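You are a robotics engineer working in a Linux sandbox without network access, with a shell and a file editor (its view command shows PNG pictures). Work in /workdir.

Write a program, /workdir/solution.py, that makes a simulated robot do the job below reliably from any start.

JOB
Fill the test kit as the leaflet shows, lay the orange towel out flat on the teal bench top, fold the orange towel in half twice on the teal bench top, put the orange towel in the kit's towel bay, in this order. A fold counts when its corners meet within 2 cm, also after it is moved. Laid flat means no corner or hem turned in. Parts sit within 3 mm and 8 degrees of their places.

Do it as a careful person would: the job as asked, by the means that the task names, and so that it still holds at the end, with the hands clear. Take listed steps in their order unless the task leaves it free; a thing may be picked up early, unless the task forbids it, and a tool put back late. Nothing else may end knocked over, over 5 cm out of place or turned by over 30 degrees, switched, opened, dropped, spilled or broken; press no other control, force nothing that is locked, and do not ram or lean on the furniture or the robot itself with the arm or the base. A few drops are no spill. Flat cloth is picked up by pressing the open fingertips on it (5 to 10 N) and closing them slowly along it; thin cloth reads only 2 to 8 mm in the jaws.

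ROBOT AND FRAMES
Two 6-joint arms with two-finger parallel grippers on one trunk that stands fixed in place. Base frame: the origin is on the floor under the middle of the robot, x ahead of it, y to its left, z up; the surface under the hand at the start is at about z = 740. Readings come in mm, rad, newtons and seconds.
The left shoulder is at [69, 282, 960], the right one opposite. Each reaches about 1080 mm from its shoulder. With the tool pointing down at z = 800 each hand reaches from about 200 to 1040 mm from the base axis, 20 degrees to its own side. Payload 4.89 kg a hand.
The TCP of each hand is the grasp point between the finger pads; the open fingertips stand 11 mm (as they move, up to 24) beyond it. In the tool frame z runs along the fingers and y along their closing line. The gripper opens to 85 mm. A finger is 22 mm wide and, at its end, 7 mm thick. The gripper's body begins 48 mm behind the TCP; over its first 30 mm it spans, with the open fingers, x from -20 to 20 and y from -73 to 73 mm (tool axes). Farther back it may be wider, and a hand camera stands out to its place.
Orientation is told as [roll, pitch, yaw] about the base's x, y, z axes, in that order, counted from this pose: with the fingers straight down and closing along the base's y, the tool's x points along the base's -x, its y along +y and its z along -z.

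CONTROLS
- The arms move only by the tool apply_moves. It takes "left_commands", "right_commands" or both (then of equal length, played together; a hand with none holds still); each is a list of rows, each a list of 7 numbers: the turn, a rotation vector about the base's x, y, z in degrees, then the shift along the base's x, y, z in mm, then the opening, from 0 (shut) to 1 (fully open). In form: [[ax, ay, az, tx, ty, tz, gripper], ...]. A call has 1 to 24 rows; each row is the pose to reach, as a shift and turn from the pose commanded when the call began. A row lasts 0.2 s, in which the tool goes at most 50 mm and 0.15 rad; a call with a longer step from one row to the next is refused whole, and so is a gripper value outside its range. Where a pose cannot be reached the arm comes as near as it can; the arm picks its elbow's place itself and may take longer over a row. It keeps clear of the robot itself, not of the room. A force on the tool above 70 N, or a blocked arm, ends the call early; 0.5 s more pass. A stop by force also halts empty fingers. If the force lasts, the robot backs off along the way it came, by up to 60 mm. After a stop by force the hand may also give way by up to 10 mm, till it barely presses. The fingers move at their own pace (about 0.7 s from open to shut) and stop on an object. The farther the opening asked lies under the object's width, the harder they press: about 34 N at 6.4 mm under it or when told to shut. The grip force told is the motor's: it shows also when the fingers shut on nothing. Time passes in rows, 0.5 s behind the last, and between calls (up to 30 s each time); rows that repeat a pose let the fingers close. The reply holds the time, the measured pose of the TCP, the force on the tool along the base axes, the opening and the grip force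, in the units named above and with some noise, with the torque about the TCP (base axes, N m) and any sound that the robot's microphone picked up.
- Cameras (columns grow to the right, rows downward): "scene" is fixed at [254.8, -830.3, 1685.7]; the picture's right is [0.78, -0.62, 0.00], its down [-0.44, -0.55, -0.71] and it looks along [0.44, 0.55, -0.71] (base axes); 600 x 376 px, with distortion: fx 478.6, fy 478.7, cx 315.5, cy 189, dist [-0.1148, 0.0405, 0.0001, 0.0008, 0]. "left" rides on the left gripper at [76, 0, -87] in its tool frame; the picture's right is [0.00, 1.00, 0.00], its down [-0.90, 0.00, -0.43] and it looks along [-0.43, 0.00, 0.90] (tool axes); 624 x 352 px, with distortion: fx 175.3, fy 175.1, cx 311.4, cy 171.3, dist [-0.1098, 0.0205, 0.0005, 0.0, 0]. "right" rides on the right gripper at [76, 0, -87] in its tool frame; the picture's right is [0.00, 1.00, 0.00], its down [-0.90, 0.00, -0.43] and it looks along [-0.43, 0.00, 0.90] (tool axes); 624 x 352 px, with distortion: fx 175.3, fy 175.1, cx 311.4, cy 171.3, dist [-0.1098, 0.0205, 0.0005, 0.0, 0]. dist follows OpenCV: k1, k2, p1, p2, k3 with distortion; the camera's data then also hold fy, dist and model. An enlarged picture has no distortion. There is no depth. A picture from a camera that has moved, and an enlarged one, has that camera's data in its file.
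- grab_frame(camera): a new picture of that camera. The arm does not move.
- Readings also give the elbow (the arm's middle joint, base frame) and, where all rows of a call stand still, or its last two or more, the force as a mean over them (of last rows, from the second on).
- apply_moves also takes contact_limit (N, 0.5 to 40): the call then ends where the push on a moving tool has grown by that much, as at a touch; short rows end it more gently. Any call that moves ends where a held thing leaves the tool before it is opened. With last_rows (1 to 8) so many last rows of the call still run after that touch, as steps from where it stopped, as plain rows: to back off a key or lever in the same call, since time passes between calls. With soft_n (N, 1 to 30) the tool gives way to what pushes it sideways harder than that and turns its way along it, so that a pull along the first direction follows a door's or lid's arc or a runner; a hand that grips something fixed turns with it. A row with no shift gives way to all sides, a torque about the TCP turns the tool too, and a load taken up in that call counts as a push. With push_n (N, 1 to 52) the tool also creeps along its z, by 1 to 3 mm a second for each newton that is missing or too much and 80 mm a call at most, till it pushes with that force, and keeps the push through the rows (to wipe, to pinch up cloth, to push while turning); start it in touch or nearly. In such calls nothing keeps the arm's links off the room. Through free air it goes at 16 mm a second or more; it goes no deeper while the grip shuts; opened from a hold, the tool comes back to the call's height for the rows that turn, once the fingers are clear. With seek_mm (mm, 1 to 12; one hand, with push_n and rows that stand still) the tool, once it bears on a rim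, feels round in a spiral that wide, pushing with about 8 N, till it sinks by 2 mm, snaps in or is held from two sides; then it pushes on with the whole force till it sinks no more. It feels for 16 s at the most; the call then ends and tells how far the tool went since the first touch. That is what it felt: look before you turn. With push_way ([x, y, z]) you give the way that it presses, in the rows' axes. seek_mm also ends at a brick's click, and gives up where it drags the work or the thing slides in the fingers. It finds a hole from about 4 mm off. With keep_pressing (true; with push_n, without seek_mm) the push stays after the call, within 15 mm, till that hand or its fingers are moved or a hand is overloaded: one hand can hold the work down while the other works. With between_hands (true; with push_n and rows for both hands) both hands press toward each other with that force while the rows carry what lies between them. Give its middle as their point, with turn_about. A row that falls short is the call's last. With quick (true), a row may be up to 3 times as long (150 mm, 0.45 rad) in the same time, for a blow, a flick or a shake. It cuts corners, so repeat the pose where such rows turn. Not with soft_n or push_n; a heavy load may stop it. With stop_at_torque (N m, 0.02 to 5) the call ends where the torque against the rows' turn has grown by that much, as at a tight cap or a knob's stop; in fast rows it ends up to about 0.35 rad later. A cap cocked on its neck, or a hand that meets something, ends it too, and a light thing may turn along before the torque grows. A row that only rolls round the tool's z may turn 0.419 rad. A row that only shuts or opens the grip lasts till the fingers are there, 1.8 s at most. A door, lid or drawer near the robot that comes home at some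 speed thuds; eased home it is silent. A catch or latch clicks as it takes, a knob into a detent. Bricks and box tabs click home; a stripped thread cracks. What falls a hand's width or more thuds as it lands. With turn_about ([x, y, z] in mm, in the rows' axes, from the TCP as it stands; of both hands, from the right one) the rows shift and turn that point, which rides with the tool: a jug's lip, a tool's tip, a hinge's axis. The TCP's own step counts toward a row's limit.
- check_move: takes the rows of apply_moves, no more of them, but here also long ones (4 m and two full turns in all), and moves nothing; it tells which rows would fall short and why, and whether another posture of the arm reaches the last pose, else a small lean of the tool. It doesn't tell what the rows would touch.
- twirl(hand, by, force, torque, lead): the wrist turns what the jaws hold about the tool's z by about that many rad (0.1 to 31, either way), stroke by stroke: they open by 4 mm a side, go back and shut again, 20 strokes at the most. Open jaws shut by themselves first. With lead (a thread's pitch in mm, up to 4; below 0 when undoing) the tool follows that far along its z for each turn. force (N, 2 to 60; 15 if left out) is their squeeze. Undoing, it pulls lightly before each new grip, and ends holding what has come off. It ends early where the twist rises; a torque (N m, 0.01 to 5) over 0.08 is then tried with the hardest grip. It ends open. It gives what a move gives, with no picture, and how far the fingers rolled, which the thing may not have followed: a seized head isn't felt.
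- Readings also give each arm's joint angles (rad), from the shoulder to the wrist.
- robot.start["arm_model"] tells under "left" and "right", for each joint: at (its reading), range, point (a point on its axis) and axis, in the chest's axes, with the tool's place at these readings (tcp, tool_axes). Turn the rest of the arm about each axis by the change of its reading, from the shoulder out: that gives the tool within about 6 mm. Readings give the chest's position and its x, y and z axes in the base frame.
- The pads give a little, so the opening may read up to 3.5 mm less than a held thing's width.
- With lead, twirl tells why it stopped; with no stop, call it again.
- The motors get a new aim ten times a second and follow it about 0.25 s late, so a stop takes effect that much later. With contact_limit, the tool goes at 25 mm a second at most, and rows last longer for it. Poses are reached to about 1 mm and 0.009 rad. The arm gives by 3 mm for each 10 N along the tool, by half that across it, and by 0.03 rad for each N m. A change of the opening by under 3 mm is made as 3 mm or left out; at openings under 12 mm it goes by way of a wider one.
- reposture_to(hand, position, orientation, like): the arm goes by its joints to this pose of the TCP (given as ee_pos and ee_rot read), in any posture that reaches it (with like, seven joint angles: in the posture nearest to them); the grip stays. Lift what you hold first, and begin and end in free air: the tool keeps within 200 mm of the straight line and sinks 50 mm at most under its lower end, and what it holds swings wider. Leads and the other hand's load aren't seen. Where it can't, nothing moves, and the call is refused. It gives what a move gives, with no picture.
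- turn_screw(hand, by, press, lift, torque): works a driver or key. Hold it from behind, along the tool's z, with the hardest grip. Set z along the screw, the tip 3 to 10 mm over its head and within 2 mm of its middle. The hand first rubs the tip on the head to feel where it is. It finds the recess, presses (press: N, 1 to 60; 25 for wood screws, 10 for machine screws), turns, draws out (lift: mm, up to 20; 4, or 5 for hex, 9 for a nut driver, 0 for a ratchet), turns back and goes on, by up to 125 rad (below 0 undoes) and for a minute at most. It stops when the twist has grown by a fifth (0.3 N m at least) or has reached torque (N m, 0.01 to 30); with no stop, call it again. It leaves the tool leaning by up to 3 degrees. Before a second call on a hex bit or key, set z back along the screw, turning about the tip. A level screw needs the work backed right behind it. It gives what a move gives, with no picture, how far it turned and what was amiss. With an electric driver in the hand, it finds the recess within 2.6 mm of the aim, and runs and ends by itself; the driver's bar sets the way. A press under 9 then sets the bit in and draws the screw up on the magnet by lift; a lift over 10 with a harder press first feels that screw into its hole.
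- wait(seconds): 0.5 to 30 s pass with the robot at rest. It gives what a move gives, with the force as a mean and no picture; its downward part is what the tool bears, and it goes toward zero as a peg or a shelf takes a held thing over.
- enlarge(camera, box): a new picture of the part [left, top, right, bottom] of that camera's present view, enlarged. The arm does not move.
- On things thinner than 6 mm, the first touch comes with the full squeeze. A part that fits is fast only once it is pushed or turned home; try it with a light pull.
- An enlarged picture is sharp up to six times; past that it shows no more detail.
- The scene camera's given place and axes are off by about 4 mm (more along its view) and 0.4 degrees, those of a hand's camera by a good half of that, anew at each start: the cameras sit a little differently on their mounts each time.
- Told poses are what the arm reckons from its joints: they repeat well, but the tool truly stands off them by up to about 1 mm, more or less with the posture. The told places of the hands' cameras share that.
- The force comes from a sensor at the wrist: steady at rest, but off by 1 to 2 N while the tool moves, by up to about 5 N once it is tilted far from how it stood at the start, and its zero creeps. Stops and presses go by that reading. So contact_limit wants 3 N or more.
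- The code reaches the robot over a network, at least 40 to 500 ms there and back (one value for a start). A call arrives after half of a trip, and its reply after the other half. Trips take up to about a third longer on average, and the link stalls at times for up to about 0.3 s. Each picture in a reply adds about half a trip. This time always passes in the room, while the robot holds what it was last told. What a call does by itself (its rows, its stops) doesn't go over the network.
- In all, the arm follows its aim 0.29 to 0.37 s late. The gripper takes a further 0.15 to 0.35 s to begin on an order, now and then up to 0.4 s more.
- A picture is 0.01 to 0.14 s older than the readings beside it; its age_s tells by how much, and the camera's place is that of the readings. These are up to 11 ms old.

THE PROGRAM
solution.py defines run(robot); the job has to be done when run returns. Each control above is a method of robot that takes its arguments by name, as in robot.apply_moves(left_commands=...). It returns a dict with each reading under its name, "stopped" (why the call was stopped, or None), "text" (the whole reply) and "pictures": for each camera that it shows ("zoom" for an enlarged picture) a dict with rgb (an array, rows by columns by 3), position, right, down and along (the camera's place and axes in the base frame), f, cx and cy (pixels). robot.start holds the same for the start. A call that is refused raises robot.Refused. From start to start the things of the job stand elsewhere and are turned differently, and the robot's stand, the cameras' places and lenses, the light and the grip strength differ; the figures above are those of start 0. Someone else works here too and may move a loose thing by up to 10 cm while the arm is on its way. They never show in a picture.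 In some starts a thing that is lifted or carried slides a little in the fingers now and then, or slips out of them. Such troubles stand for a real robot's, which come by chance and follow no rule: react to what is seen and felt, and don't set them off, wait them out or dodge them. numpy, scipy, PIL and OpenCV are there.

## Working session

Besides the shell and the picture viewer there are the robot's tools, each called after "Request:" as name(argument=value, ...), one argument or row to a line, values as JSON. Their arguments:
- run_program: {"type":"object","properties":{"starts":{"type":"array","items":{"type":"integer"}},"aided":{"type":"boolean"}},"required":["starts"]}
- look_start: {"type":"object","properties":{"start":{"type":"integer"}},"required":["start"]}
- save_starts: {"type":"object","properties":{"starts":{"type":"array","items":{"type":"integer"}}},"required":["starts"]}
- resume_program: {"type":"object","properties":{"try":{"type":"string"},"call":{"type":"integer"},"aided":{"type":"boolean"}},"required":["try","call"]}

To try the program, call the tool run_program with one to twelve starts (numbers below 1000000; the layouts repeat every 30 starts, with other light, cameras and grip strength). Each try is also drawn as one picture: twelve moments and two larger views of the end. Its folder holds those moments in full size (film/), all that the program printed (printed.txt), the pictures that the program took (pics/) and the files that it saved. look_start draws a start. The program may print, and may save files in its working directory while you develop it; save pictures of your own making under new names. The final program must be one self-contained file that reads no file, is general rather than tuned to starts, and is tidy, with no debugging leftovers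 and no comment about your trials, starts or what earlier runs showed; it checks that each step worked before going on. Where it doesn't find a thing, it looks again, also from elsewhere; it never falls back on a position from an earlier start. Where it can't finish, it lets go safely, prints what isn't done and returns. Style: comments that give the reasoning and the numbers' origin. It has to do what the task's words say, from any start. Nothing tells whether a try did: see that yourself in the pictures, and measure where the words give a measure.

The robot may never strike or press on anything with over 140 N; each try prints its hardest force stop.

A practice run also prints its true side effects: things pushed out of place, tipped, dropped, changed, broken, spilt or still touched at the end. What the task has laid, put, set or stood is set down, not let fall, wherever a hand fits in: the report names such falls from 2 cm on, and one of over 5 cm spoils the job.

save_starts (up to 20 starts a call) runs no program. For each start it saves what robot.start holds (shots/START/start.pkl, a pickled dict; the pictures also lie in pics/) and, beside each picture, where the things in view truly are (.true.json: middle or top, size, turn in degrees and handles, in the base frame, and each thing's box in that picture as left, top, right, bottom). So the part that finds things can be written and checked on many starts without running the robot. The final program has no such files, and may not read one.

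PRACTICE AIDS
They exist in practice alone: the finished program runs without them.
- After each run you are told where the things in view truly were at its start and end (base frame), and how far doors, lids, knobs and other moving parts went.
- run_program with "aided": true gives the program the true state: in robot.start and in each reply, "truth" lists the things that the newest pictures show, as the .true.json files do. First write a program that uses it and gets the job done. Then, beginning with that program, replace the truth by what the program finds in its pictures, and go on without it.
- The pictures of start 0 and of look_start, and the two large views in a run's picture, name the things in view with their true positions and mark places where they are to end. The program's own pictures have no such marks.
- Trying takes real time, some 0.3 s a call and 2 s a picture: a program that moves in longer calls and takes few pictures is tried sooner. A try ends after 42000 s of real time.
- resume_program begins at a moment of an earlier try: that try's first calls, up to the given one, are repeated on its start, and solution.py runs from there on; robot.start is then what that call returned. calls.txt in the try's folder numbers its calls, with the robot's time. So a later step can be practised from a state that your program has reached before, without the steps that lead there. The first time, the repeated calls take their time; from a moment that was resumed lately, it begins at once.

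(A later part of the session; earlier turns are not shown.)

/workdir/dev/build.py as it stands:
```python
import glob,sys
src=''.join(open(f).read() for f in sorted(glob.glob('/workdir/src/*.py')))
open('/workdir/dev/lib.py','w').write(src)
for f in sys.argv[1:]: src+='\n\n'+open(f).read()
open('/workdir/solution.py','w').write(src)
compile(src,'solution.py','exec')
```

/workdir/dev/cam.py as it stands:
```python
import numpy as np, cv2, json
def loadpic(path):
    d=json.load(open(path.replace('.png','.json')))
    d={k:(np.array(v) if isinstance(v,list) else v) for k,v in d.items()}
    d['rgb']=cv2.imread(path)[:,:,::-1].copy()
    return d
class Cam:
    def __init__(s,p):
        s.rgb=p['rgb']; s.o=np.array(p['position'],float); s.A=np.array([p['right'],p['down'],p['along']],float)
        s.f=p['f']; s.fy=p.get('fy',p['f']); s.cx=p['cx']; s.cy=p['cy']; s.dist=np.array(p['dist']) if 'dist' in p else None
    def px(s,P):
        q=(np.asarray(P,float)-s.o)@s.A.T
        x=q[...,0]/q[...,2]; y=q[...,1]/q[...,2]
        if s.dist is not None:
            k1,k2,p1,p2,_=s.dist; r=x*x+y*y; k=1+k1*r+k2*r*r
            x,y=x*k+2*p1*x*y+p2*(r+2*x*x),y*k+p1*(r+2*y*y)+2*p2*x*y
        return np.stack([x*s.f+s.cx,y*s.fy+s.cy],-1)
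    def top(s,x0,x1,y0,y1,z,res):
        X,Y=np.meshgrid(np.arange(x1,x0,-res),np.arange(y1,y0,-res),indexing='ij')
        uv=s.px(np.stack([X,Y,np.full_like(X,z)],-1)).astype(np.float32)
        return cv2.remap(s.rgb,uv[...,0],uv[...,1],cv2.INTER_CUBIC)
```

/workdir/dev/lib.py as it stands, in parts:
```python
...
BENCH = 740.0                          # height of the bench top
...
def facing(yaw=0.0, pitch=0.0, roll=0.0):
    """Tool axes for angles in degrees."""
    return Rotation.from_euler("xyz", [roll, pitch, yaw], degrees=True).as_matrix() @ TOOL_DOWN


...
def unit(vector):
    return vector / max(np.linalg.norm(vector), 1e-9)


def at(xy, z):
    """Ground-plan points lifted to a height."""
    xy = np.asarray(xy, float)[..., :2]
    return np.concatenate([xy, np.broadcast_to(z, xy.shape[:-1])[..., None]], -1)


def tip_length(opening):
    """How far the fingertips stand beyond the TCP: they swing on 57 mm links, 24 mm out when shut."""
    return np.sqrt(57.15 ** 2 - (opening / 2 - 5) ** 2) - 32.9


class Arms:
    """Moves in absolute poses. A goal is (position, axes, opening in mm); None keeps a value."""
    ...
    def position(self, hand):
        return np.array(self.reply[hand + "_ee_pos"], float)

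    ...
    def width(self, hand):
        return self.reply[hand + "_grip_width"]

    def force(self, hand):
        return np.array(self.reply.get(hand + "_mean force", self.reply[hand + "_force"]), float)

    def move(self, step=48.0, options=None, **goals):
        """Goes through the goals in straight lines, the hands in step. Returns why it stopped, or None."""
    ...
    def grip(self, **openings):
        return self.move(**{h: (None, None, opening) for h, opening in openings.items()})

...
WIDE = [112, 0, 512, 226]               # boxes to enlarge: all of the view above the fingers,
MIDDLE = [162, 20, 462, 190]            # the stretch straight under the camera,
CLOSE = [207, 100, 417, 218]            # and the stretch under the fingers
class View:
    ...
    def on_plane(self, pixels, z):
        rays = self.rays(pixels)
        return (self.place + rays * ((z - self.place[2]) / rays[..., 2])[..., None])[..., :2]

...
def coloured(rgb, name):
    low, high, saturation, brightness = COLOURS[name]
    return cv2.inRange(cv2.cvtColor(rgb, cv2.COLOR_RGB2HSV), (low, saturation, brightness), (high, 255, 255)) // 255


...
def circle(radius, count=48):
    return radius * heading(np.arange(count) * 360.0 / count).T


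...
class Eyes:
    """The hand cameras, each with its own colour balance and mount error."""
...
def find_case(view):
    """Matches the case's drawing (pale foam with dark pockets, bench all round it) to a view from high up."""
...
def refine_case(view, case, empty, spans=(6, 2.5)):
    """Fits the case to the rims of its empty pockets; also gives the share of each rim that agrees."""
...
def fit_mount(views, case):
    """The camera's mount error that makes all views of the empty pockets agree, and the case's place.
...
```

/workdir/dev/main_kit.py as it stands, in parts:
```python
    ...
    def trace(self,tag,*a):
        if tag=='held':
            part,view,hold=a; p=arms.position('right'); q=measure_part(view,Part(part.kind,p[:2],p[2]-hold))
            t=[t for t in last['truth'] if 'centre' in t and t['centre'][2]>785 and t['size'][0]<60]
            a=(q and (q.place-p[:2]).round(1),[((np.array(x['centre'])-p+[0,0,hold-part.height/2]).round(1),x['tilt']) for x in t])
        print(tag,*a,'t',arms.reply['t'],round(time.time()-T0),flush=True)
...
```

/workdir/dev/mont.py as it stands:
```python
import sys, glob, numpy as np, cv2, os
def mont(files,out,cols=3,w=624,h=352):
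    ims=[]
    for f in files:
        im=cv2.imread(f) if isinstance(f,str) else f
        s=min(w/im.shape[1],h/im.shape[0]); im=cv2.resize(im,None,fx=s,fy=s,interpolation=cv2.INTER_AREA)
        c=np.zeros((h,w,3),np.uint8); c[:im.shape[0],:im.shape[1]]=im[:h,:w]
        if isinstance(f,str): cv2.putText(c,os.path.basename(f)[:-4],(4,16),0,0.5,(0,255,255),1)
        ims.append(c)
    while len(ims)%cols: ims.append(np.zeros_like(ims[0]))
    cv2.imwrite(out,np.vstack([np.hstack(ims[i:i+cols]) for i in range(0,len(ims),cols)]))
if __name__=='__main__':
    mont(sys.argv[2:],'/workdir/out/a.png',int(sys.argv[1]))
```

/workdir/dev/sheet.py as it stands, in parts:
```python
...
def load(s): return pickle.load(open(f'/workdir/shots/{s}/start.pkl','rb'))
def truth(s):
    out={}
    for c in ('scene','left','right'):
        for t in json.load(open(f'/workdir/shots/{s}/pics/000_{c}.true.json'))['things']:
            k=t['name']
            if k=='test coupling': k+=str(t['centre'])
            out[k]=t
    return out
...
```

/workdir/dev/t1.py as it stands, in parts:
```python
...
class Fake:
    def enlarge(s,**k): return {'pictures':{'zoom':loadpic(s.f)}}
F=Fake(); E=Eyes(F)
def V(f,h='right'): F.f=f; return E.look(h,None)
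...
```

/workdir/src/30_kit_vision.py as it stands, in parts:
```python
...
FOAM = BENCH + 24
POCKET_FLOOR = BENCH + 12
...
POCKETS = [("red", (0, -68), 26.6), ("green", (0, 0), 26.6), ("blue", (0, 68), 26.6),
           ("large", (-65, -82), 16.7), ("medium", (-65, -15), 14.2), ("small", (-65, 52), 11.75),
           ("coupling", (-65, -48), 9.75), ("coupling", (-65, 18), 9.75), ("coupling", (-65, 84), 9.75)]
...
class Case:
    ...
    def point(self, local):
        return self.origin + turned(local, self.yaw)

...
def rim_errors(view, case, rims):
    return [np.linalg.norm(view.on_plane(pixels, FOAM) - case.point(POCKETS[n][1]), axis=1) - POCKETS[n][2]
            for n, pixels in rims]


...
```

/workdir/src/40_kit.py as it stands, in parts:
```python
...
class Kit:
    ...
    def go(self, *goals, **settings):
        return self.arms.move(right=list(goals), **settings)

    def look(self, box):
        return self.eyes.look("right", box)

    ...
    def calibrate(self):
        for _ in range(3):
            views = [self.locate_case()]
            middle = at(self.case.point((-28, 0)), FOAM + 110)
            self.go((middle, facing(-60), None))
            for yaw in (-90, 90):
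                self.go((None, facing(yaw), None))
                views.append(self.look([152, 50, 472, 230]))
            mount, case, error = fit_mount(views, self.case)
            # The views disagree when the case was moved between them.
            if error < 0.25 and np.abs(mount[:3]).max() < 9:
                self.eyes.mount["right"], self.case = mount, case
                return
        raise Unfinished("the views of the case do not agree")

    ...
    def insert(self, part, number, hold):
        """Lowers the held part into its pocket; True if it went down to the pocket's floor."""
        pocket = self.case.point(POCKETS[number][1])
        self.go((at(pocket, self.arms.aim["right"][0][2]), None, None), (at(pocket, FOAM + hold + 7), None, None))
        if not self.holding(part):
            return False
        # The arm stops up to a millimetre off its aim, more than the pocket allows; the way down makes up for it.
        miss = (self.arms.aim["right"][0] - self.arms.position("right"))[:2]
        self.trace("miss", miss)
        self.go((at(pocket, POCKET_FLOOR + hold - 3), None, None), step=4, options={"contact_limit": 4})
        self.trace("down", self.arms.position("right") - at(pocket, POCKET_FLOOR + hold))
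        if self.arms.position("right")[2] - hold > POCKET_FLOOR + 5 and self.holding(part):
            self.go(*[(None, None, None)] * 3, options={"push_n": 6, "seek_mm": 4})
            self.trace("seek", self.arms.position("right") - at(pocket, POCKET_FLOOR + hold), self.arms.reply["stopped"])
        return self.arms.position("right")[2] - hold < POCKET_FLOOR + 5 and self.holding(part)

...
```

Request:
run_program(
  starts=[8,10,11,3],
  aided=true,
)

```text
start 8: the program ran to its end; ended at 41 s after 23 calls; force stops 0; side effects: none; picture: runs/007_start8/film.png
truly, at the start (base frame, mm): blue test gauge middle [482.0, 67.0, 755.0], turned 17.0 degrees; green test gauge middle [659.0, -4.0, 755.0], turned -89.0 degrees; red test gauge middle [677.0, -151.0, 755.0], turned 83.0 degrees; small test adapter middle [826.0, -16.0, 756.0], turned 130.0 degrees; test coupling middle [483.0, -79.0, 758.0], turned -13.0 degrees; medium test adapter middle [805.0, -203.0, 756.0], turned -34.0 degrees; test coupling middle [574.0, 47.0, 758.0], turned -122.0 degrees; large test adapter middle [665.0, 105.0, 756.0], turned 4.0 degrees; test coupling middle [756.0, -137.0, 758.0], turned -154.0 degrees; orange towel middle [557.0, 245.0, 753.0], its own corners [[611.0, 255.0, 741.0], [658.0, 204.0, 743.0], [467.0, 221.0, 741.0], [535.0, 322.0, 747.0]], 33% lying open; teal bench top top [750.0, -20.0, 740.0], turned -90.0 degrees; kit's towel bay top [672.0, -345.0, 744.0], turned -90.0 degrees; test kit case middle [608.0, -345.0, 754.0], turned -90.0 degrees
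truly, at the end (base frame, mm): blue test gauge middle [482.0, 67.0, 755.0], turned 17.0 degrees; green test gauge middle [659.0, -4.0, 755.0], turned -89.0 degrees; red test gauge middle [677.0, -151.0, 755.0], turned 83.0 degrees; small test adapter middle [826.0, -16.0, 756.0], turned 130.0 degrees; test coupling middle [483.0, -79.0, 758.0], turned -13.0 degrees; medium test adapter middle [805.0, -203.0, 756.0], turned -34.0 degrees; test coupling middle [574.0, 47.0, 758.0], turned -122.0 degrees; large test adapter middle [665.0, 105.0, 756.0], turned 4.0 degrees; test coupling middle [756.0, -137.0, 758.0], turned -154.0 degrees; orange towel middle [557.0, 245.0, 753.0], its own corners [[611.0, 255.0, 741.0], [658.0, 204.0, 743.0], [467.0, 221.0, 741.0], [535.0, 322.0, 747.0]], 33% lying open; teal bench top top [750.0, -20.0, 740.0], turned -90.0 degrees; kit's towel bay top [672.0, -345.0, 744.0], turned -90.0 degrees; test kit case middle [608.0, -345.0, 754.0], turned -90.0 degrees
UNFINISHED the views of the case do not agree
mount [0.0, 0.0, 0.0, 0.0, 0.0, 0.0] [ 532.78402527 -341.98718495] -0.03808554208645046

start 10: the program ran to its end; ended at 192 s after 119 calls; force stops 0; side effects: none; picture: runs/007_start10/film.png
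truly, at the start (base frame, mm): blue test gauge middle [739.0, -122.0, 755.0], turned -118.0 degrees; green test gauge middle [754.0, 15.0, 755.0], turned 158.0 degrees; red test gauge middle [649.0, -86.0, 755.0], turned -151.0 degrees; small test adapter middle [582.0, -103.0, 756.0], turned 155.0 degrees; test coupling middle [479.0, -111.0, 758.0], turned 87.0 degrees; medium test adapter middle [523.0, -85.0, 756.0], turned 139.0 degrees; test coupling middle [476.0, -151.0, 758.0], turned -84.0 degrees; large test adapter middle [570.0, -164.0, 756.0], turned 73.0 degrees; test coupling middle [493.0, -195.0, 758.0], turned 14.0 degrees; orange towel middle [588.0, 197.0, 754.0], its own corners [[641.0, 210.0, 741.0], [693.0, 154.0, 745.0], [493.0, 188.0, 741.0], [575.0, 273.0, 745.0]], 33% lying open; teal bench top top [750.0, -20.0, 740.0], turned -90.0 degrees; kit's towel bay top [672.0, -345.0, 744.0], turned -90.0 degrees; test kit case middle [608.0, -345.0, 754.0], turned -90.0 degrees; test kit leaflet middle [944.0, -231.0, 873.0], turned -83.0 degrees
truly, at the end (base frame, mm): blue test gauge middle [538.0, -276.0, 767.0], turned -93.0 degrees; green test gauge middle [537.0, -345.0, 767.0], turned -90.0 degrees; red test gauge middle [537.0, -412.0, 767.0], turned -92.0 degrees; small test adapter middle [472.0, -292.0, 768.0], turned 149.0 degrees; test coupling middle [472.0, -262.0, 770.0], turned 87.0 degrees; medium test adapter middle [471.0, -360.0, 768.0], turned 151.0 degrees; test coupling middle [472.0, -326.0, 770.0], turned -84.0 degrees; large test adapter middle [472.0, -427.0, 768.0], turned 89.0 degrees; test coupling middle [473.0, -393.0, 770.0], turned 14.0 degrees; orange towel middle [588.0, 197.0, 754.0], its own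 corners [[641.0, 210.0, 741.0], [693.0, 154.0, 745.0], [493.0, 188.0, 741.0], [575.0, 273.0, 745.0]], 33% lying open; teal bench top top [750.0, -20.0, 740.0], turned -90.0 degrees; kit's towel bay top [672.0, -345.0, 744.0], turned -90.0 degrees; test kit case middle [608.0, -345.0, 754.0], turned -90.0 degrees
9.2 -86.1] 76.0 0.0 58.0 t 19.3 46
held [ 0.1 -0. ] [(array([-0.6, -0.7,  0.2]), 0)] t 28.7 79
miss [-0.05646337 -0.6562061 ] t 30.8 86
down [0.25646337 0.7562061  0.34811857] t 33.0 94
seated ('red', array([0.2, 0.7]), np.float64(134.0)) t 37.2 108
part green [754.   15.6] 22.0 8.0 120.0 t 41.5 121
held [0.8 0.7] [(array([ 0.5,  0.4, -0. ]), 0)] t 53.2 157
miss [0.18915688 0.96618251] t 55.2 164
down [ 0.11084312 -0.86618251  0.14811857] t 57.5 172
seated ('green', array([ 0.8, -0.7]), np.float64(134.0)) t 60.6 184
part blue [ 739.2 -121.8] 108.0 -54.0 -28.0 t 66.3 198
held [0.4 0.1] [(array([ 0. , -0.3,  0.2]), 0)] t 75.2 234
miss [-0.29164752 -0.55794802] t 77.2 240
down [ 0.19164752  0.45794802 -0.05188143] t 79.4 252
seated ('blue', array([0.6, 0.9]), np.float64(132.0)) t 83.3 264
part large [ 570.7 -164.3] 14 -28.0 -12.0 t 85.6 271
held [0.7 0.2] [(array([-0.1,  0.3, -0.8]), 0)] t 93.2 299
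miss [0.68233207 0.21831777] t 95.1 305
down [-0.58233207 -0.21831777  0.19278215] t 97.4 317
seated ('large', array([0.2, 0.2]), 28) t 100.3 332
part medium [523.2 -84.9] 18 -12.0 0.0 t 103.3 345
held [-0.3  0.7] [(array([ 0.3,  0.6, -0.8]), 0)] t 110.9 376
miss [0.44655721 0.39312637] t 112.8 380
down [-0.14655721 -0.59312637  0.22351362] t 115.0 391
seated ('medium', array([-0.4, -0.3]), 32) t 118.6 407
part small [ 582.8 -102.8] 36 0.0 -6.0 t 122.1 417
held [-0.5  0.9] [(array([-0.6,  0.6, -0.1]), 0)] t 130.6 445
miss [-0.25089439 -0.65044919] t 132.5 451
down [0.25089439 0.55044919 0.40691811] t 134.7 460
seated ('small', array([0., 1.]), 22) t 137.6 472
part coupling [ 493.7 -194.8] None -54.0 -54.0 t 139.6 478
held [0.1 1. ] [(array([ 0.2, -0.5,  0.1]), 1)] t 147.6 508
miss [0.67380962 0.29790706] t 149.5 513
down [ 0.22619038 -0.49790706 -0.25226071] t 151.8 526
seated ('coupling', array([0.7, 0.1]), None) t 154.8 539
part coupling [ 475.8 -150.1] None -52.0 -52.0 t 157.4 547
held None [(array([ 0.8, -1.1,  0.1]), 0)] t 164.7 575
miss [ 0.5165156  -0.94371095] t 166.6 581
down [-0.2165156   0.54371095  0.14773929] t 168.8 593
seated ('coupling', array([0.4, 0.3]), None) t 171.8 602
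part coupling [ 479.2 -110.1] None -50.0 -50.0 t 174.2 610
held [0.6 0.5] [(array([-0.1,  0.3,  0.1]), 1)] t 181.5 641
miss [0.05886393 0.31708196] t 183.3 647
down [ 0.04113607 -0.71708196 -0.25226071] t 185.6 660
seated ('coupling', array([ 0.2, -0.2]), None) t 188.5 676
mount [-1.0581, -0.5835, 2.3597, 0.0027, 0.0012, -0.0037] [ 537.24489484 -345.14805452] -0.1458033410045563

start 11: the program ran to its end; ended at 180 s after 119 calls; force stops 0; side effects: none; picture: runs/007_start11/film.png
truly, at the start (base frame, mm): blue test gauge middle [337.0, -27.0, 755.0], turned -151.0 degrees; green test gauge middle [566.0, -119.0, 755.0], turned -114.0 degrees; red test gauge middle [481.0, 24.0, 755.0], turned 85.0 degrees; small test adapter middle [571.0, -254.0, 756.0], turned -44.0 degrees; test coupling middle [591.0, -52.0, 758.0], turned -157.0 degrees; medium test adapter middle [331.0, -148.0, 756.0], turned 15.0 degrees; test coupling middle [445.0, -95.0, 758.0], turned -14.0 degrees; large test adapter middle [515.0, -247.0, 756.0], turned 86.0 degrees; test coupling middle [495.0, -134.0, 758.0], turned -37.0 degrees; orange towel middle [402.0, 125.0, 758.0], its own corners [[458.0, 141.0, 741.0], [507.0, 86.0, 765.0], [302.0, 96.0, 741.0], [382.0, 212.0, 765.0]], 31% lying open; teal bench top top [600.0, -70.0, 740.0], turned -90.0 degrees; kit's towel bay top [522.0, -395.0, 744.0], turned -90.0 degrees; test kit case middle [458.0, -395.0, 754.0], turned -90.0 degrees; test kit leaflet middle [764.0, -44.0, 873.0], turned -93.0 degrees
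truly, at the end (base frame, mm): blue test gauge middle [388.0, -327.0, 767.0], turned -93.0 degrees; green test gauge middle [388.0, -394.0, 767.0], turned -92.0 degrees; red test gauge middle [388.0, -463.0, 767.0], turned -87.0 degrees; small test adapter middle [323.0, -344.0, 768.0], turned -34.0 degrees; test coupling middle [322.0, -311.0, 770.0], turned -158.0 degrees; medium test adapter middle [323.0, -410.0, 768.0], turned 31.0 degrees; test coupling middle [323.0, -378.0, 770.0], turned -12.0 degrees; large test adapter middle [322.0, -477.0, 768.0], turned 90.0 degrees; test coupling middle [322.0, -443.0, 770.0], turned -33.0 degrees; orange towel middle [402.0, 125.0, 758.0], its own corners [[458.0, 141.0, 741.0], [507.0, 86.0, 765.0], [302.0, 96.0, 741.0], [382.0, 212.0, 765.0]], 31% lying open; teal bench top top [600.0, -70.0, 740.0], turned -90.0 degrees; kit's towel bay top [522.0, -395.0, 744.0], turned -90.0 degrees; test kit case middle [458.0, -395.0, 754.0], turned -90.0 degrees
-120.0 t 18.4 51
held [1.2 0.3] [(array([ 0.5,  0.5, -0.2]), 0)] t 30.3 88
miss [ 0.44509764 -0.11162314] t 32.1 93
down [-0.24509764 -0.48837686  1.74811857] t 34.3 100
seated ('red', array([ 0.8, -0.6]), np.float64(136.0)) t 37.2 109
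part green [ 567.8 -118.8] 112.0 -50.0 -28.0 t 40.2 117
held [0.4 0.2] [(array([-0.7,  0. , -0. ]), 0)] t 48.7 141
miss [ 0.14583502 -0.83283696] t 50.6 146
down [0.45416498 0.13283696 0.14811857] t 52.8 152
seated ('green', array([1. , 0.3]), np.float64(134.0)) t 55.7 161
part blue [339. -27.] 76.0 -28.0 30.0 t 58.5 168
held [ 0.6 -0.3] [(array([-0.6, -0.5, -0.3]), 0)] t 67.0 201
miss [0.11185172 0.13927456] t 68.9 209
down [ 0.18814828 -0.03927456  0.14811857] t 71.1 220
seated ('blue', array([ 0.6, -0.1]), np.float64(134.0)) t 74.1 229
part large [ 516.3 -247. ] 26 30.0 34.0 t 76.4 236
held [ 0.5 -0.3] [(array([-0.2, -1. , -0.2]), 0)] t 84.4 263
miss [ 0.94610923 -0.4267972 ] t 86.1 268
down [-0.54610923  0.5267972  -0.00721785] t 88.3 278
seated ('large', array([0.1, 0.1]), 28) t 91.2 292
part medium [ 332.6 -147.7] 16 34.0 48.0 t 93.9 298
held [ 0.8 -0.5] [(array([-0.7, -0.8, -0.2]), 0)] t 101.0 326
miss [0.20389451 0.52830442] t 102.7 333
down [-0.20389451  0.17169558  3.52351362] t 104.8 343
seated ('medium', array([ 0.6, -0.1]), 30) t 107.7 354
part small [ 572.6 -253.7] 20 48.0 58.0 t 110.3 362
held [ 0.5 -0.1] [(array([-0.5, -0.9, -0.4]), 0)] t 117.5 384
miss [-0.50912936  0.35513264] t 119.2 389
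down [ 0.20912936 -0.35513264 -0.19308189] t 121.4 400
seated ('small', array([ 0.7, -1.1]), 28) t 124.2 412
part coupling [ 496.  -133.6] None 50.0 54.0 t 126.7 420
held [-0.1 -1.1] [(array([-1. , -0.5,  0.6]), 0)] t 134.5 449
miss [-0.03802084  0.24901605] t 136.2 456
down [-0.26197916  0.45098395 -0.05226071] t 138.5 464
seated ('coupling', array([-0.2, -0.3]), None) t 141.3 474
part coupling [445.8 -94.9] None 50.0 52.0 t 144.2 483
held [-0.2 -1. ] [(array([-1. , -0.2,  0.3]), 1)] t 151.7 511
miss [0.06810139 0.8249928 ] t 153.4 518
down [ 0.23189861 -0.7249928   0.04773929] t 155.7 528
seated ('coupling', array([ 0.2, -1. ]), None) t 158.7 538
part coupling [592.4 -52. ] None 50.0 50.0 t 162.0 547
held [-0.2 -1. ] [(array([-0.5, -0.7,  0.2]), 1)] t 169.7 579
miss [ 0.33838837 -0.74649454] t 171.4 587
down [-0.03838837  0.74649454  0.14773929] t 173.6 599
seated ('coupling', array([-0.2,  0. ]), None) t 177.2 611
mount [-1.3285, 1.576, 2.4908, 0.0006, 0.0011, -0.0026] [ 388.34100555 -394.92176012] -0.06639434841044994

start 3: the program ran to its end; ended at 198 s after 119 calls; force stops 0; side effects: none; picture: runs/007_start3/film.png
truly, at the start (base frame, mm): blue test gauge middle [688.0, -179.0, 755.0], turned -108.0 degrees; green test gauge middle [569.0, -178.0, 755.0], turned 5.0 degrees; red test gauge middle [601.0, -274.0, 755.0], turned 57.0 degrees; small test adapter middle [809.0, -110.0, 756.0], turned -131.0 degrees; test coupling middle [798.0, -241.0, 758.0], turned 157.0 degrees; medium test adapter middle [470.0, -295.0, 756.0], turned -24.0 degrees; test coupling middle [473.0, -30.0, 758.0], turned -33.0 degrees; large test adapter middle [795.0, -163.0, 756.0], turned -92.0 degrees; test coupling middle [593.0, -27.0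, 758.0], turned 95.0 degrees; orange towel middle [568.0, 126.0, 755.0], its own corners [[624.0, 176.0, 741.0], [682.0, 121.0, 765.0], [490.0, 68.0, 741.0], [459.0, 184.0, 741.0]], 40% lying open; teal bench top top [750.0, -120.0, 740.0], turned -90.0 degrees; kit's towel bay top [672.0, -445.0, 744.0], turned -90.0 degrees; test kit case middle [608.0, -445.0, 754.0], turned -90.0 degrees
truly, at the end (base frame, mm): blue test gauge middle [537.0, -377.0, 767.0], turned -90.0 degrees; green test gauge middle [537.0, -445.0, 767.0], turned -87.0 degrees; red test gauge middle [538.0, -512.0, 767.0], turned -88.0 degrees; small test adapter middle [472.0, -392.0, 768.0], turned -151.0 degrees; test coupling middle [472.0, -492.0, 770.0], turned 154.0 degrees; medium test adapter middle [473.0, -459.0, 768.0], turned -31.0 degrees; test coupling middle [472.0, -427.0, 770.0], turned -32.0 degrees; large test adapter middle [473.0, -527.0, 768.0], turned -88.0 degrees; test coupling middle [472.0, -361.0, 770.0], turned 96.0 degrees; orange towel middle [568.0, 126.0, 755.0], its own corners [[624.0, 176.0, 741.0], [682.0, 121.0, 765.0], [490.0, 68.0, 741.0], [459.0, 184.0, 741.0]], 40% lying open; teal bench top top [750.0, -120.0, 740.0], turned -90.0 degrees; kit's towel bay top [672.0, -445.0, 744.0], turned -90.0 degrees; test kit case middle [608.0, -445.0, 754.0], turned -90.0 degrees
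80.0 24.0 -120.0 t 19.5 45
held [1.1 0.5] [(array([ 0.6,  0.8, -0.2]), 0)] t 30.7 82
miss [ 0.22786374 -0.04362995] t 32.8 89
down [ 0.07213626 -0.25637005 -0.25188143] t 35.1 96
seated ('red', array([1.1, 0.2]), np.float64(136.0)) t 38.6 106
part green [ 570.3 -177.3] 228.0 -28.0 -120.0 t 41.8 114
held [0.5 0. ] [(array([-0.6,  0. ,  0.1]), 0)] t 52.0 142
miss [ 0.78750731 -0.01748707] t 54.1 147
down [-0.58750731  0.21748707  0.34811857] t 56.4 154
seated ('green', array([-0.3,  0.1]), np.float64(136.0)) t 59.4 164
part blue [ 688.9 -178.7] 118.0 -50.0 -32.0 t 62.6 173
held [0.6 0.8] [(array([ 0. ,  0.6, -0. ]), 0)] t 71.0 205
miss [0.05956388 0.24938126] t 73.1 213
down [-0.15956388 -0.14938126 -0.55188143] t 75.4 224
seated ('blue', array([0. , 0.2]), np.float64(136.0)) t 78.9 236
part medium [ 470.6 -295.1] 38 -32.0 -40.0 t 80.9 242
held [0.8 0.5] [(array([ 0.1,  0.6, -0.2]), 0)] t 88.4 269
miss [-0.76341854 -0.3737244 ] t 90.2 275
down [0.66341854 0.1737244  0.02351362] t 92.5 285
seated ('medium', array([1.3, 0.3]), 30) t 96.3 300
part large [ 796.2 -162.7] 26 -40.0 -36.0 t 99.7 312
held [1.4 0.4] [(array([ 0.8, -0.1, -0.1]), 0)] t 109.5 352
miss [0.16022966 0.22093213] t 111.4 358
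down [-0.16022966 -0.72093213  0.39278215] t 113.7 368
seated ('large', array([ 1.2, -0.3]), 36) t 116.7 382
part small [ 809.7 -110.2] 50 -36.0 -56.0 t 120.5 393
held [0.7 0.7] [(array([ 0. ,  0.3, -0.8]), 0)] t 129.2 423
miss [ 0.2994222  -0.47398613] t 131.0 429
down [-0.2994222   0.07398613  0.20691811] t 133.3 439
seated ('small', array([0.4, 0.5]), 34) t 136.3 451
part coupling [ 798.4 -241.2] None -50.0 -54.0 t 139.4 461
held [1.  0.5] [(array([ 0.2, -0.7,  0.7]), 1)] t 147.9 489
miss [-0.19886686 -0.47341133] t 149.8 495
down [-0.00113314  0.87341133 -0.15226071] t 152.1 507
seated ('coupling', array([0.4, 0.8]), None) t 155.5 521
part coupling [474.1 -29.5] None -52.0 -52.0 t 158.8 530
held None [(array([0.1, 0.1, 0.2]), 1)] t 167.2 562
miss [0.61003105 0.1507226 ] t 169.1 568
down [ 0.18996895 -0.5507226   0.14773929] t 171.4 580
seated ('coupling', array([0.2, 0.5]), None) t 174.4 592
part coupling [593.7 -26.6] None -50.0 -50.0 t 178.5 601
held [ 1.2 -0.3] [(array([ 0. , -0.8,  0.6]), 2)] t 187.8 635
miss [-0.01331924 -0.65875641] t 189.7 643
down [-0.08668076  0.65875641 -0.15226071] t 192.0 655
seated ('coupling', array([ 0.4, -0.1]), None) t 195.0 671
mount [1.6931, 1.101, -0.6029, -0.0026, -0.001, 0.0021] [ 537.74413055 -444.79166495] -0.02901750536198386
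```

```bash
cd /workdir
cat > dev/t2.py <<'E'
from t1 import *
import glob
from mont import mont
for s in (8,10,11,3):
    E.mount['right']=np.zeros(6)
    fs=sorted(glob.glob(f'/workdir/runs/007_start{s}/pics/*zoom.png'))
    vs=[V(f) for f in fs[:3]]
    c=find_case(vs[0]); c2,sh=refine_case(vs[0],c,range(9)); print(s,c.origin,c.yaw,c2.origin,c2.yaw,np.round(list(sh.values()),1))
    for v in vs[1:]:
        c3,sh=refine_case(v,c2,range(9),(7,3)); print('   ',c3.origin,c3.yaw,np.round(list(sh.values()),1))
    m,c,r=fit_mount(vs,c2); print('  ',m.round(4),c.origin,c.yaw,r)
    if s==8: mont(fs[:3],'/workdir/out/a.png')
E
cd dev; python3 t2.py
```

```text
8 [ 531.6 -341.6] 0.0 [ 532.25109688 -341.76313003] -0.2946045074079401 [0.5 0.6 0.5 0.5 0.5 0.5 0.4 0.5 0.5]
    [ 537.92510664 -342.82626847] -0.02645938622049586 [1.  1.  1.  1.  1.  1.  0.9 1.  1. ]
    [ 533.87409681 -346.07922346] -0.10217894051246204 [1.  1.  1.  1.  1.  0.8 1.  1.  0.6]
   [-2.1755e+00  1.9300e-01  1.8386e+00  5.0000e-03 -1.6000e-03  7.8000e-03] [ 535.97899984 -344.20325063] 0.3747723182001182 0.28053233154523627
10 [ 537.1 -344.2] 0.0 [ 536.10557606 -344.26724726] 0.09984704631885757 [0.9 0.9 1.  1.  1.  1.  1.  1.  1. ]
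    [ 538.35426337 -344.53931073] 0.10809393354434081 [0.6 0.8 0.6 0.9 1.  1.  1.  1.  0.7]
    [ 535.83582387 -344.98114064] 0.0918016268399313 [0.6 0.9 0.8 0.8 1.  1.  1.  1.  0.9]
   [-1.0581e+00 -5.8350e-01  2.3597e+00  2.7000e-03  1.2000e-03 -3.7000e-03] [ 537.35792389 -344.89080478] -0.11889311114824636 0.08634792954510331
11 [ 387.5 -393.7] 0.0 [ 385.60380123 -394.71605192] 0.023725927656973435 [0.9 1.  1.  1.  1.  0.9 0.9 0.9 0.9]
    [ 389.72816753 -392.9933498 ] 0.03868484381105712 [0.8 1.  0.8 0.9 1.  1.  1.  1.  1. ]
    [ 386.69261784 -397.19382534] 0.04861593879741067 [0.9 1.  0.8 1.  1.  1.  1.  1.  0.8]
   [-1.3285e+00  1.5760e+00  2.4908e+00  6.0000e-04  1.1000e-03 -2.6000e-03] [ 388.37598731 -395.16330897] -0.12306130447646814 0.1911206966264612
3 [ 537.5 -447. ] 0.0 [ 537.42709856 -446.20914724] -0.07628761975557723 [0.9 1.  0.9 0.9 1.  0.9 1.  1.  1. ]
    [ 535.72491722 -444.36800462] -0.13477213727603946 [1. 1. 1. 1. 1. 1. 1. 1. 1.]
    [ 539.44765653 -445.32664624] -0.09617508635975001 [1. 1. 1. 1. 1. 1. 1. 1. 1.]
   [ 1.6931e+00  1.1010e+00 -6.0290e-01 -2.6000e-03 -1.0000e-03  2.1000e-03] [ 537.52241246 -444.7703263 ] 0.019144777000493995 0.09538215813113635
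```

View /workdir/out/a.png

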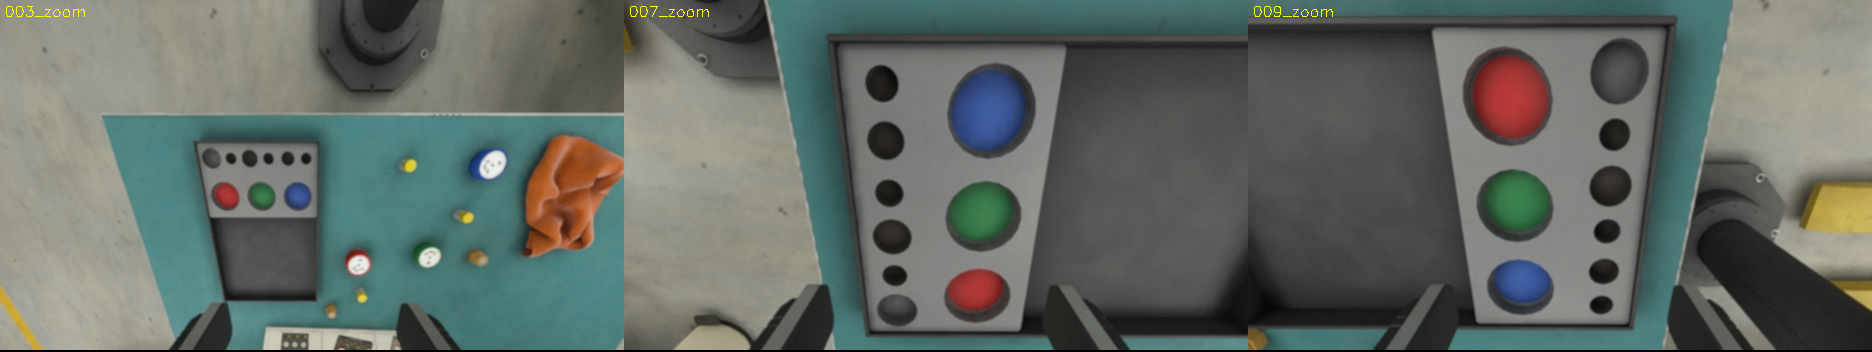

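```bash
cd /workdir; python3 - <<'E'
import re
f='src/30_kit_vision.py'; s=open(f).read()
s=s.replace('''    return [np.linalg.norm(view.on_plane(pixels, FOAM) - case.point(POCKETS[n][1]), axis=1) - POCKETS[n][2]
            for n, pixels in rims]
''','''    errors = [np.linalg.norm(view.on_plane(pixels, FOAM) - case.point(POCKETS[n][1]), axis=1) - POCKETS[n][2]
              for n, pixels in rims]
    # Blur makes all dark holes look smaller alike.
    pooled = np.concatenate(errors)
    shrink = np.clip(pooled, -1.5, 1.0).mean() if len(pooled) else 0.0
    return [e - shrink for e in errors]
''')
open(f,'w').write(s)
f='src/40_kit.py'; s=open(f).read()
s=s.replace('''        self.trace("miss", miss)
        self.go((at(pocket, POCKET_FLOOR + hold - 3)''','''        self.go((at(pocket + miss, POCKET_FLOOR + hold - 3)''')
s=s.replace("error < 0.25","error < 0.35")
open(f,'w').write(s)
E
cat > dev/x0.py <<'E'
import time
T0=time.time()
class Dev:
    def __init__(s,robot):
        s.r=robot; s.arms=Arms(robot); s.eyes=Eyes(s); s.truth=robot.start.get('truth',[])
    def enlarge(s,**k):
        r=s.r.enlarge(**k); s.truth=r.get('truth',s.truth); return r
    def towel(s,tag=''):
        t=[t for t in s.truth if t['name']=='orange towel']
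        if not t: print(tag,'no towel'); return None
        t=t[0]; print(tag,np.array(t['own_corners']).astype(int).tolist(),'open',t['lies_open'],'top',t['top_z'],{k:v for k,v in t.items() if k not in('name','own_corners','lies_open','top_z','corners','centre','box')} or '')
        return np.array(t['own_corners'])
    def show(s,tag,*hands):
        a=s.arms
        print(tag,*[f"{h[0]} {a.position(h).round(1).tolist()} F{a.force(h).round(1).tolist()} w{a.width(h)}" for h in hands],(a.reply['stopped'] or '')[:60],a.reply['t'],round(time.time()-T0),flush=True)
    def pinch(s,w=36,push=7,rows=5,**hands):
        a=s.arms
        a.move(**{h:(at(p,BENCH+tip_length(w)+14),facing(y),w) for h,(p,y) in hands.items()})
        for h,(p,y) in hands.items():
            a.move(step=4,options={'contact_limit':4},**{h:(at(p,BENCH+tip_length(w)-4),None,None)}); s.show('touch',h)
        a.move(options={'push_n':push},**{h:[(None,None,o) for o in [w,*np.linspace(w,0,rows+1),0]] for h in hands}); s.show('pinched',*hands)
E
cat > dev/x1.py <<'E'
def run(robot):
    d=Dev(robot); a=d.arms; e=d.eyes
    a.move(left=((640,200,930),facing(),85))
    e.look('left',MIDDLE); C=d.towel('start')
    p=C[1][:2]+unit(C[:,:2].mean(0)-C[1][:2])*22
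    a.move(left=(at(p,850),facing(),36))
    d.pinch(left=(p,0))
    e.look('left',CLOSE)
    a.move(left=[(at(p,850),None,None)]); d.show('lift','left'); e.look('left',MIDDLE); d.towel()
    a.move(left=((560,150,1230),facing(),None),right=((520,-200,1050),facing(90,-65),85)); d.show('hang','left','right')
    e.look('right',WIDE); d.towel('hang')
    for y in (90,-90):
        a.move(left=(None,facing(y),None)); e.look('right',WIDE); d.towel('turn')
    robot.grab_frame(camera='scene')
    a.move(left=(None,facing(0),None))
    a.move(left=[((700,300,1190),None,None),((560,100,900),None,None),((460,-40,790),None,None)],step=35); d.show('drag','left')
    a.grip(left=50); a.move(left=[((460,-40,900),None,None),((600,120,1050),None,85)])
    e.look('left',WIDE); d.towel('laid')
E
python3 dev/build.py dev/x0.py dev/x1.py; cd dev; python3 t2.py | grep "^   \["
```

```text
   [-1.7683e+00 -2.5500e-01  2.4266e+00  6.7000e-03  8.0000e-04  3.3000e-03] [ 535.9851006  -344.33659841] 0.0911855109579007 0.08628325947885249
   [-9.8640e-01 -6.3540e-01  2.3905e+00  3.0000e-03  1.6000e-03 -4.3000e-03] [ 537.35888857 -344.91311991] -0.1602292626597022 0.07767740461383715
   [-1.0624e+00  1.4917e+00  2.7619e+00  9.0000e-04  2.4000e-03 -3.2000e-03] [ 388.38699275 -395.2010232 ] -0.18130861258780806 0.08158468483544808
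   [ 1.7488e+00  1.0325e+00 -4.9520e-01 -2.4000e-03 -7.0000e-04  1.8000e-03] [ 537.52943673 -444.78132689] -0.003990540624722905 0.07409661491622956
```

Request:
resume_program(
  try="runs/007_start10",
  call=119,
  aided=true,
)

```text
start 10: the program ran to its end; ended at 232 s after 21 calls; force stops 0; side effects: none; picture: runs/008_start10/film.png
truly, at the start (base frame, mm): blue test gauge middle [739.0, -122.0, 755.0], turned -118.0 degrees; green test gauge middle [754.0, 15.0, 755.0], turned 158.0 degrees; red test gauge middle [649.0, -86.0, 755.0], turned -151.0 degrees; small test adapter middle [582.0, -103.0, 756.0], turned 155.0 degrees; test coupling middle [479.0, -111.0, 758.0], turned 87.0 degrees; medium test adapter middle [523.0, -85.0, 756.0], turned 139.0 degrees; test coupling middle [476.0, -151.0, 758.0], turned -84.0 degrees; large test adapter middle [570.0, -164.0, 756.0], turned 73.0 degrees; test coupling middle [493.0, -195.0, 758.0], turned 14.0 degrees; orange towel middle [588.0, 197.0, 754.0], its own corners [[641.0, 210.0, 741.0], [693.0, 154.0, 745.0], [493.0, 188.0, 741.0], [575.0, 273.0, 745.0]], 33% lying open; teal bench top top [750.0, -20.0, 740.0], turned -90.0 degrees; kit's towel bay top [672.0, -345.0, 744.0], turned -90.0 degrees; test kit case middle [608.0, -345.0, 754.0], turned -90.0 degrees; test kit leaflet middle [944.0, -231.0, 873.0], turned -83.0 degrees
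truly, at the end (base frame, mm): blue test gauge middle [538.0, -276.0, 767.0], turned -93.0 degrees; green test gauge middle [537.0, -345.0, 767.0], turned -90.0 degrees; red test gauge middle [537.0, -412.0, 767.0], turned -92.0 degrees; small test adapter middle [472.0, -292.0, 768.0], turned 149.0 degrees; test coupling middle [472.0, -262.0, 770.0], turned 87.0 degrees; medium test adapter middle [471.0, -360.0, 768.0], turned 151.0 degrees; test coupling middle [472.0, -326.0, 770.0], turned -84.0 degrees; large test adapter middle [472.0, -427.0, 768.0], turned 89.0 degrees; test coupling middle [473.0, -393.0, 770.0], turned 14.0 degrees; orange towel middle [484.0, 38.0, 753.0], its own corners [[588.0, 31.0, 741.0], [485.0, -85.0, 746.0], [510.0, 89.0, 753.0], [484.0, 126.0, 741.0]], 32% lying open; teal bench top top [750.0, -20.0, 740.0], turned -90.0 degrees; kit's towel bay top [672.0, -345.0, 744.0], turned -90.0 degrees; test kit case middle [608.0, -345.0, 754.0], turned -90.0 degrees
start [[641, 210, 741], [693, 154, 745], [493, 188, 741], [575, 273, 745]] open 0.33 top 796.0 
touch l [674.1, 165.0, 766.0] F[-0.3, 0.0, 1.9] w36.5 stopped in row 5 (left hand): the force on the tool changed  199.8 669
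pinched l [674.5, 165.1, 766.5] F[-0.4, 0.2, 6.8] w3.1  203.8 723
lift l [673.2, 164.8, 847.3] F[0.4, -0.2, -0.2] w2.9  205.6 760
 [[674, 188, 741], [702, 170, 823], [488, 185, 741], [574, 273, 746]] open 0.36 top 857.0 
hang l [559.3, 149.8, 1227.7] F[0.2, -0.2, 0.1] w2.9 r [520.7, -199.8, 1049.6] F[1.5, 0.6, 1.1] w85.2  209.6 837
hang [[583, 97, 1051], [588, 155, 1203], [522, 137, 998], [486, 162, 889]] open 0.15 top 1236.0 
turn [[613, 169, 1050], [554, 180, 1207], [557, 117, 993], [540, 73, 888]] open 0.15 top 1235.0 
turn [[503, 113, 1052], [564, 122, 1205], [557, 166, 994], [556, 220, 885]] open 0.15 top 1235.0 
drag l [460.4, -40.0, 790.4] F[-0.1, 0.4, -0.1] w2.9  226.3 1134
laid [[588, 31, 741], [485, -85, 746], [510, 89, 753], [484, 126, 741]] open 0.32 top 786.0
```

```bash
ls /workdir/runs
```

```text
002_start1
004_start7
005_start7
006_start7
007_start10
007_start11
007_start3
007_start8
008_start10
```

```bash
cd /workdir
cd runs/008_start10/pics; ls *.png | tail -9; python3 /workdir/dev/mont.py 3 $(ls *.png | grep -v ^000 | tail -9)
```

```text
149_zoom.png
155_zoom.png
157_zoom.png
160_zoom.png
162_zoom.png
164_zoom.png
165_scene.png
171_zoom.png
```

View /workdir/out/a.png

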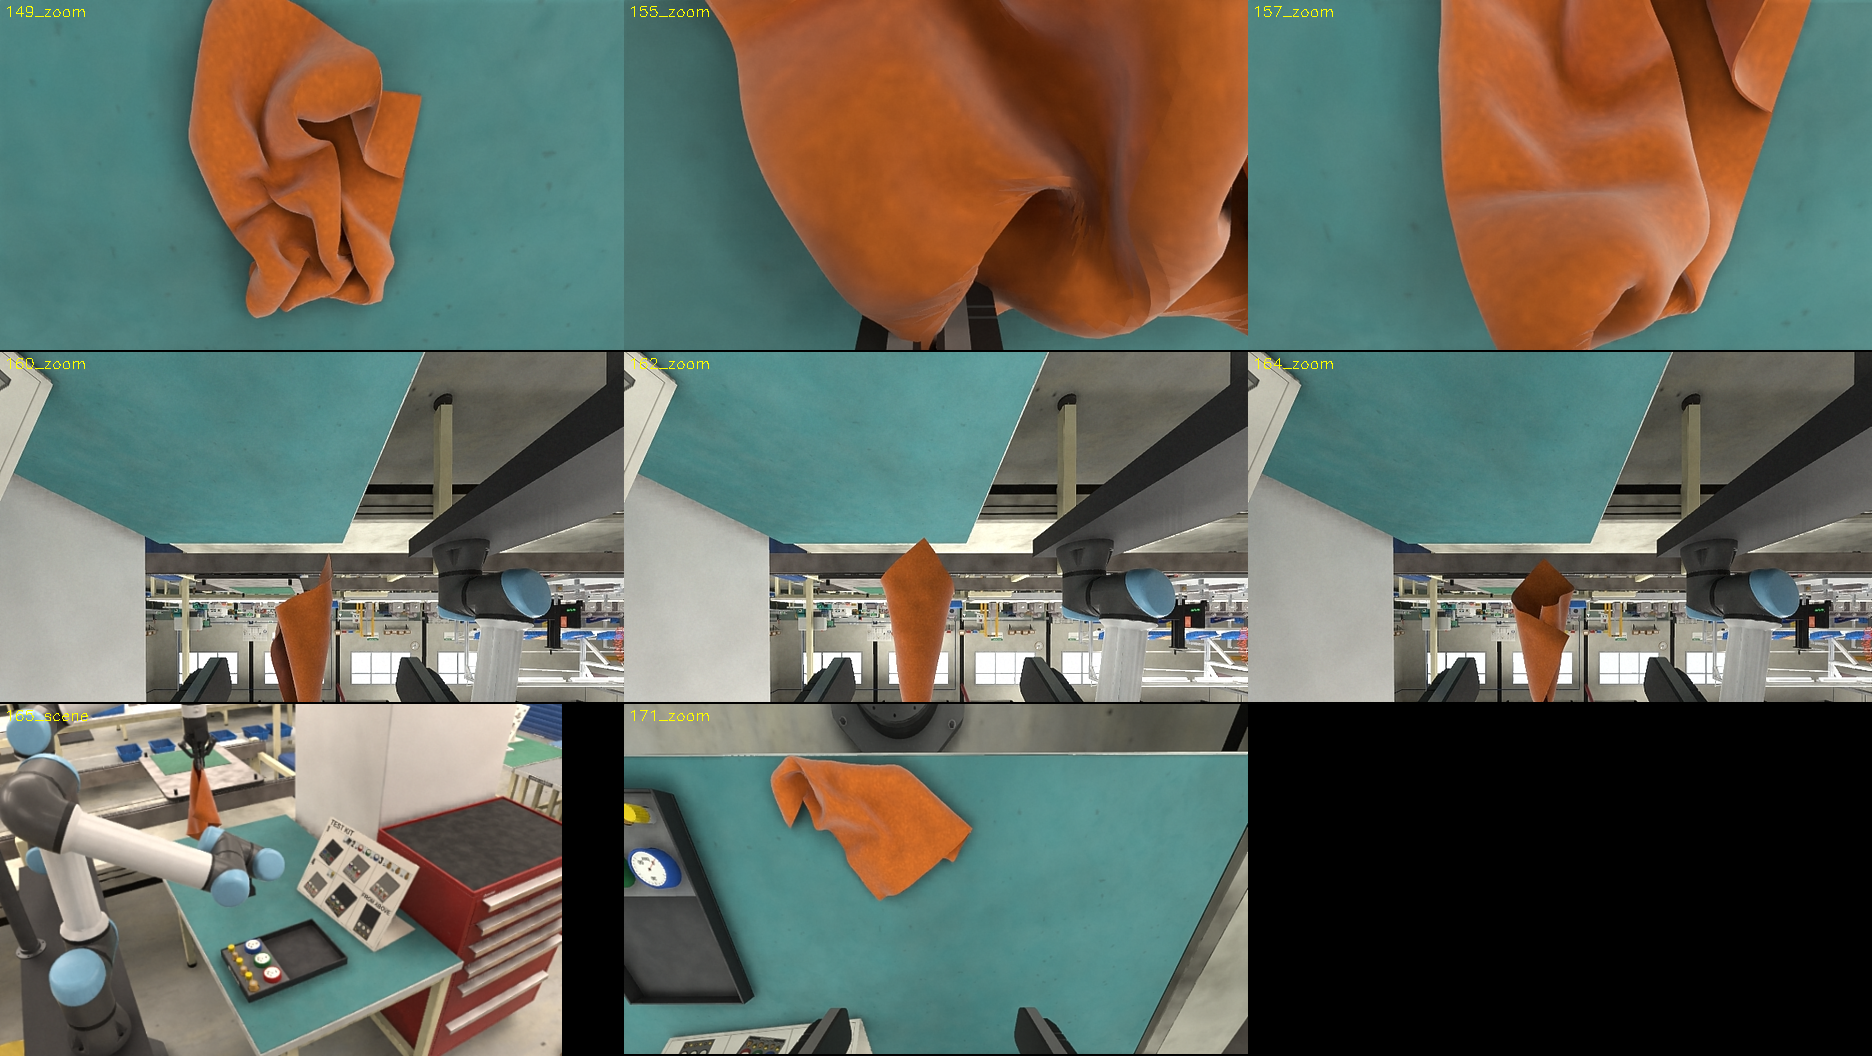

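```bash
cd /workdir
cat > dev/t3.py <<'E'
from t1 import *
from cam import Cam; from sheet import load,truth
ims=[];L=[]
for s in range(30):
    d=load(s); t=truth(s)['orange towel']; c=np.array(t['centre']); best=None
    cam=Cam(d['pictures']['left']); im=cam.top(c[0]-150,c[0]+150,c[1]-150,c[1]+150,752.,1.).copy()
    m=coloured(im,'orange'); ok=(im.sum(2)>0)
    if cv2.dilate(m,np.ones((5,5)))[~ok].any() or m.sum()<15000: continue
    L.append(np.sqrt(m.sum()/t['lies_open']))
    for i,p in enumerate(t['own_corners']):
        q=cam.o+(np.array(p)-cam.o)*(752-cam.o[2])/(p[2]-cam.o[2])
        cv2.putText(im,str(i),(int(c[1]+150-q[1])+3,int(c[0]+150-q[0])),0,.45,(0,0,255),1); cv2.circle(im,(int(c[1]+150-q[1]),int(c[0]+150-q[0])),2,(0,0,255),-1)
    cv2.putText(im,str(s),(3,15),0,.5,(255,255,0),1); ims.append(im[:300,:300])
print(np.round(sorted(L)))
ims=ims[:15]; ims+=[ims[0]*0]*(-len(ims)%5)
cv2.imwrite('/workdir/out/a.png',np.vstack([np.hstack(ims[i:i+5]) for i in range(0,len(ims),5)])[:,:,::-1])
E
cd dev; python3 t3.py
```

```text
[280. 280. 282. 283. 283. 283. 284. 284. 285. 285. 286. 286. 287. 287.
 288. 288. 289. 289. 289. 290. 293. 293.]
```

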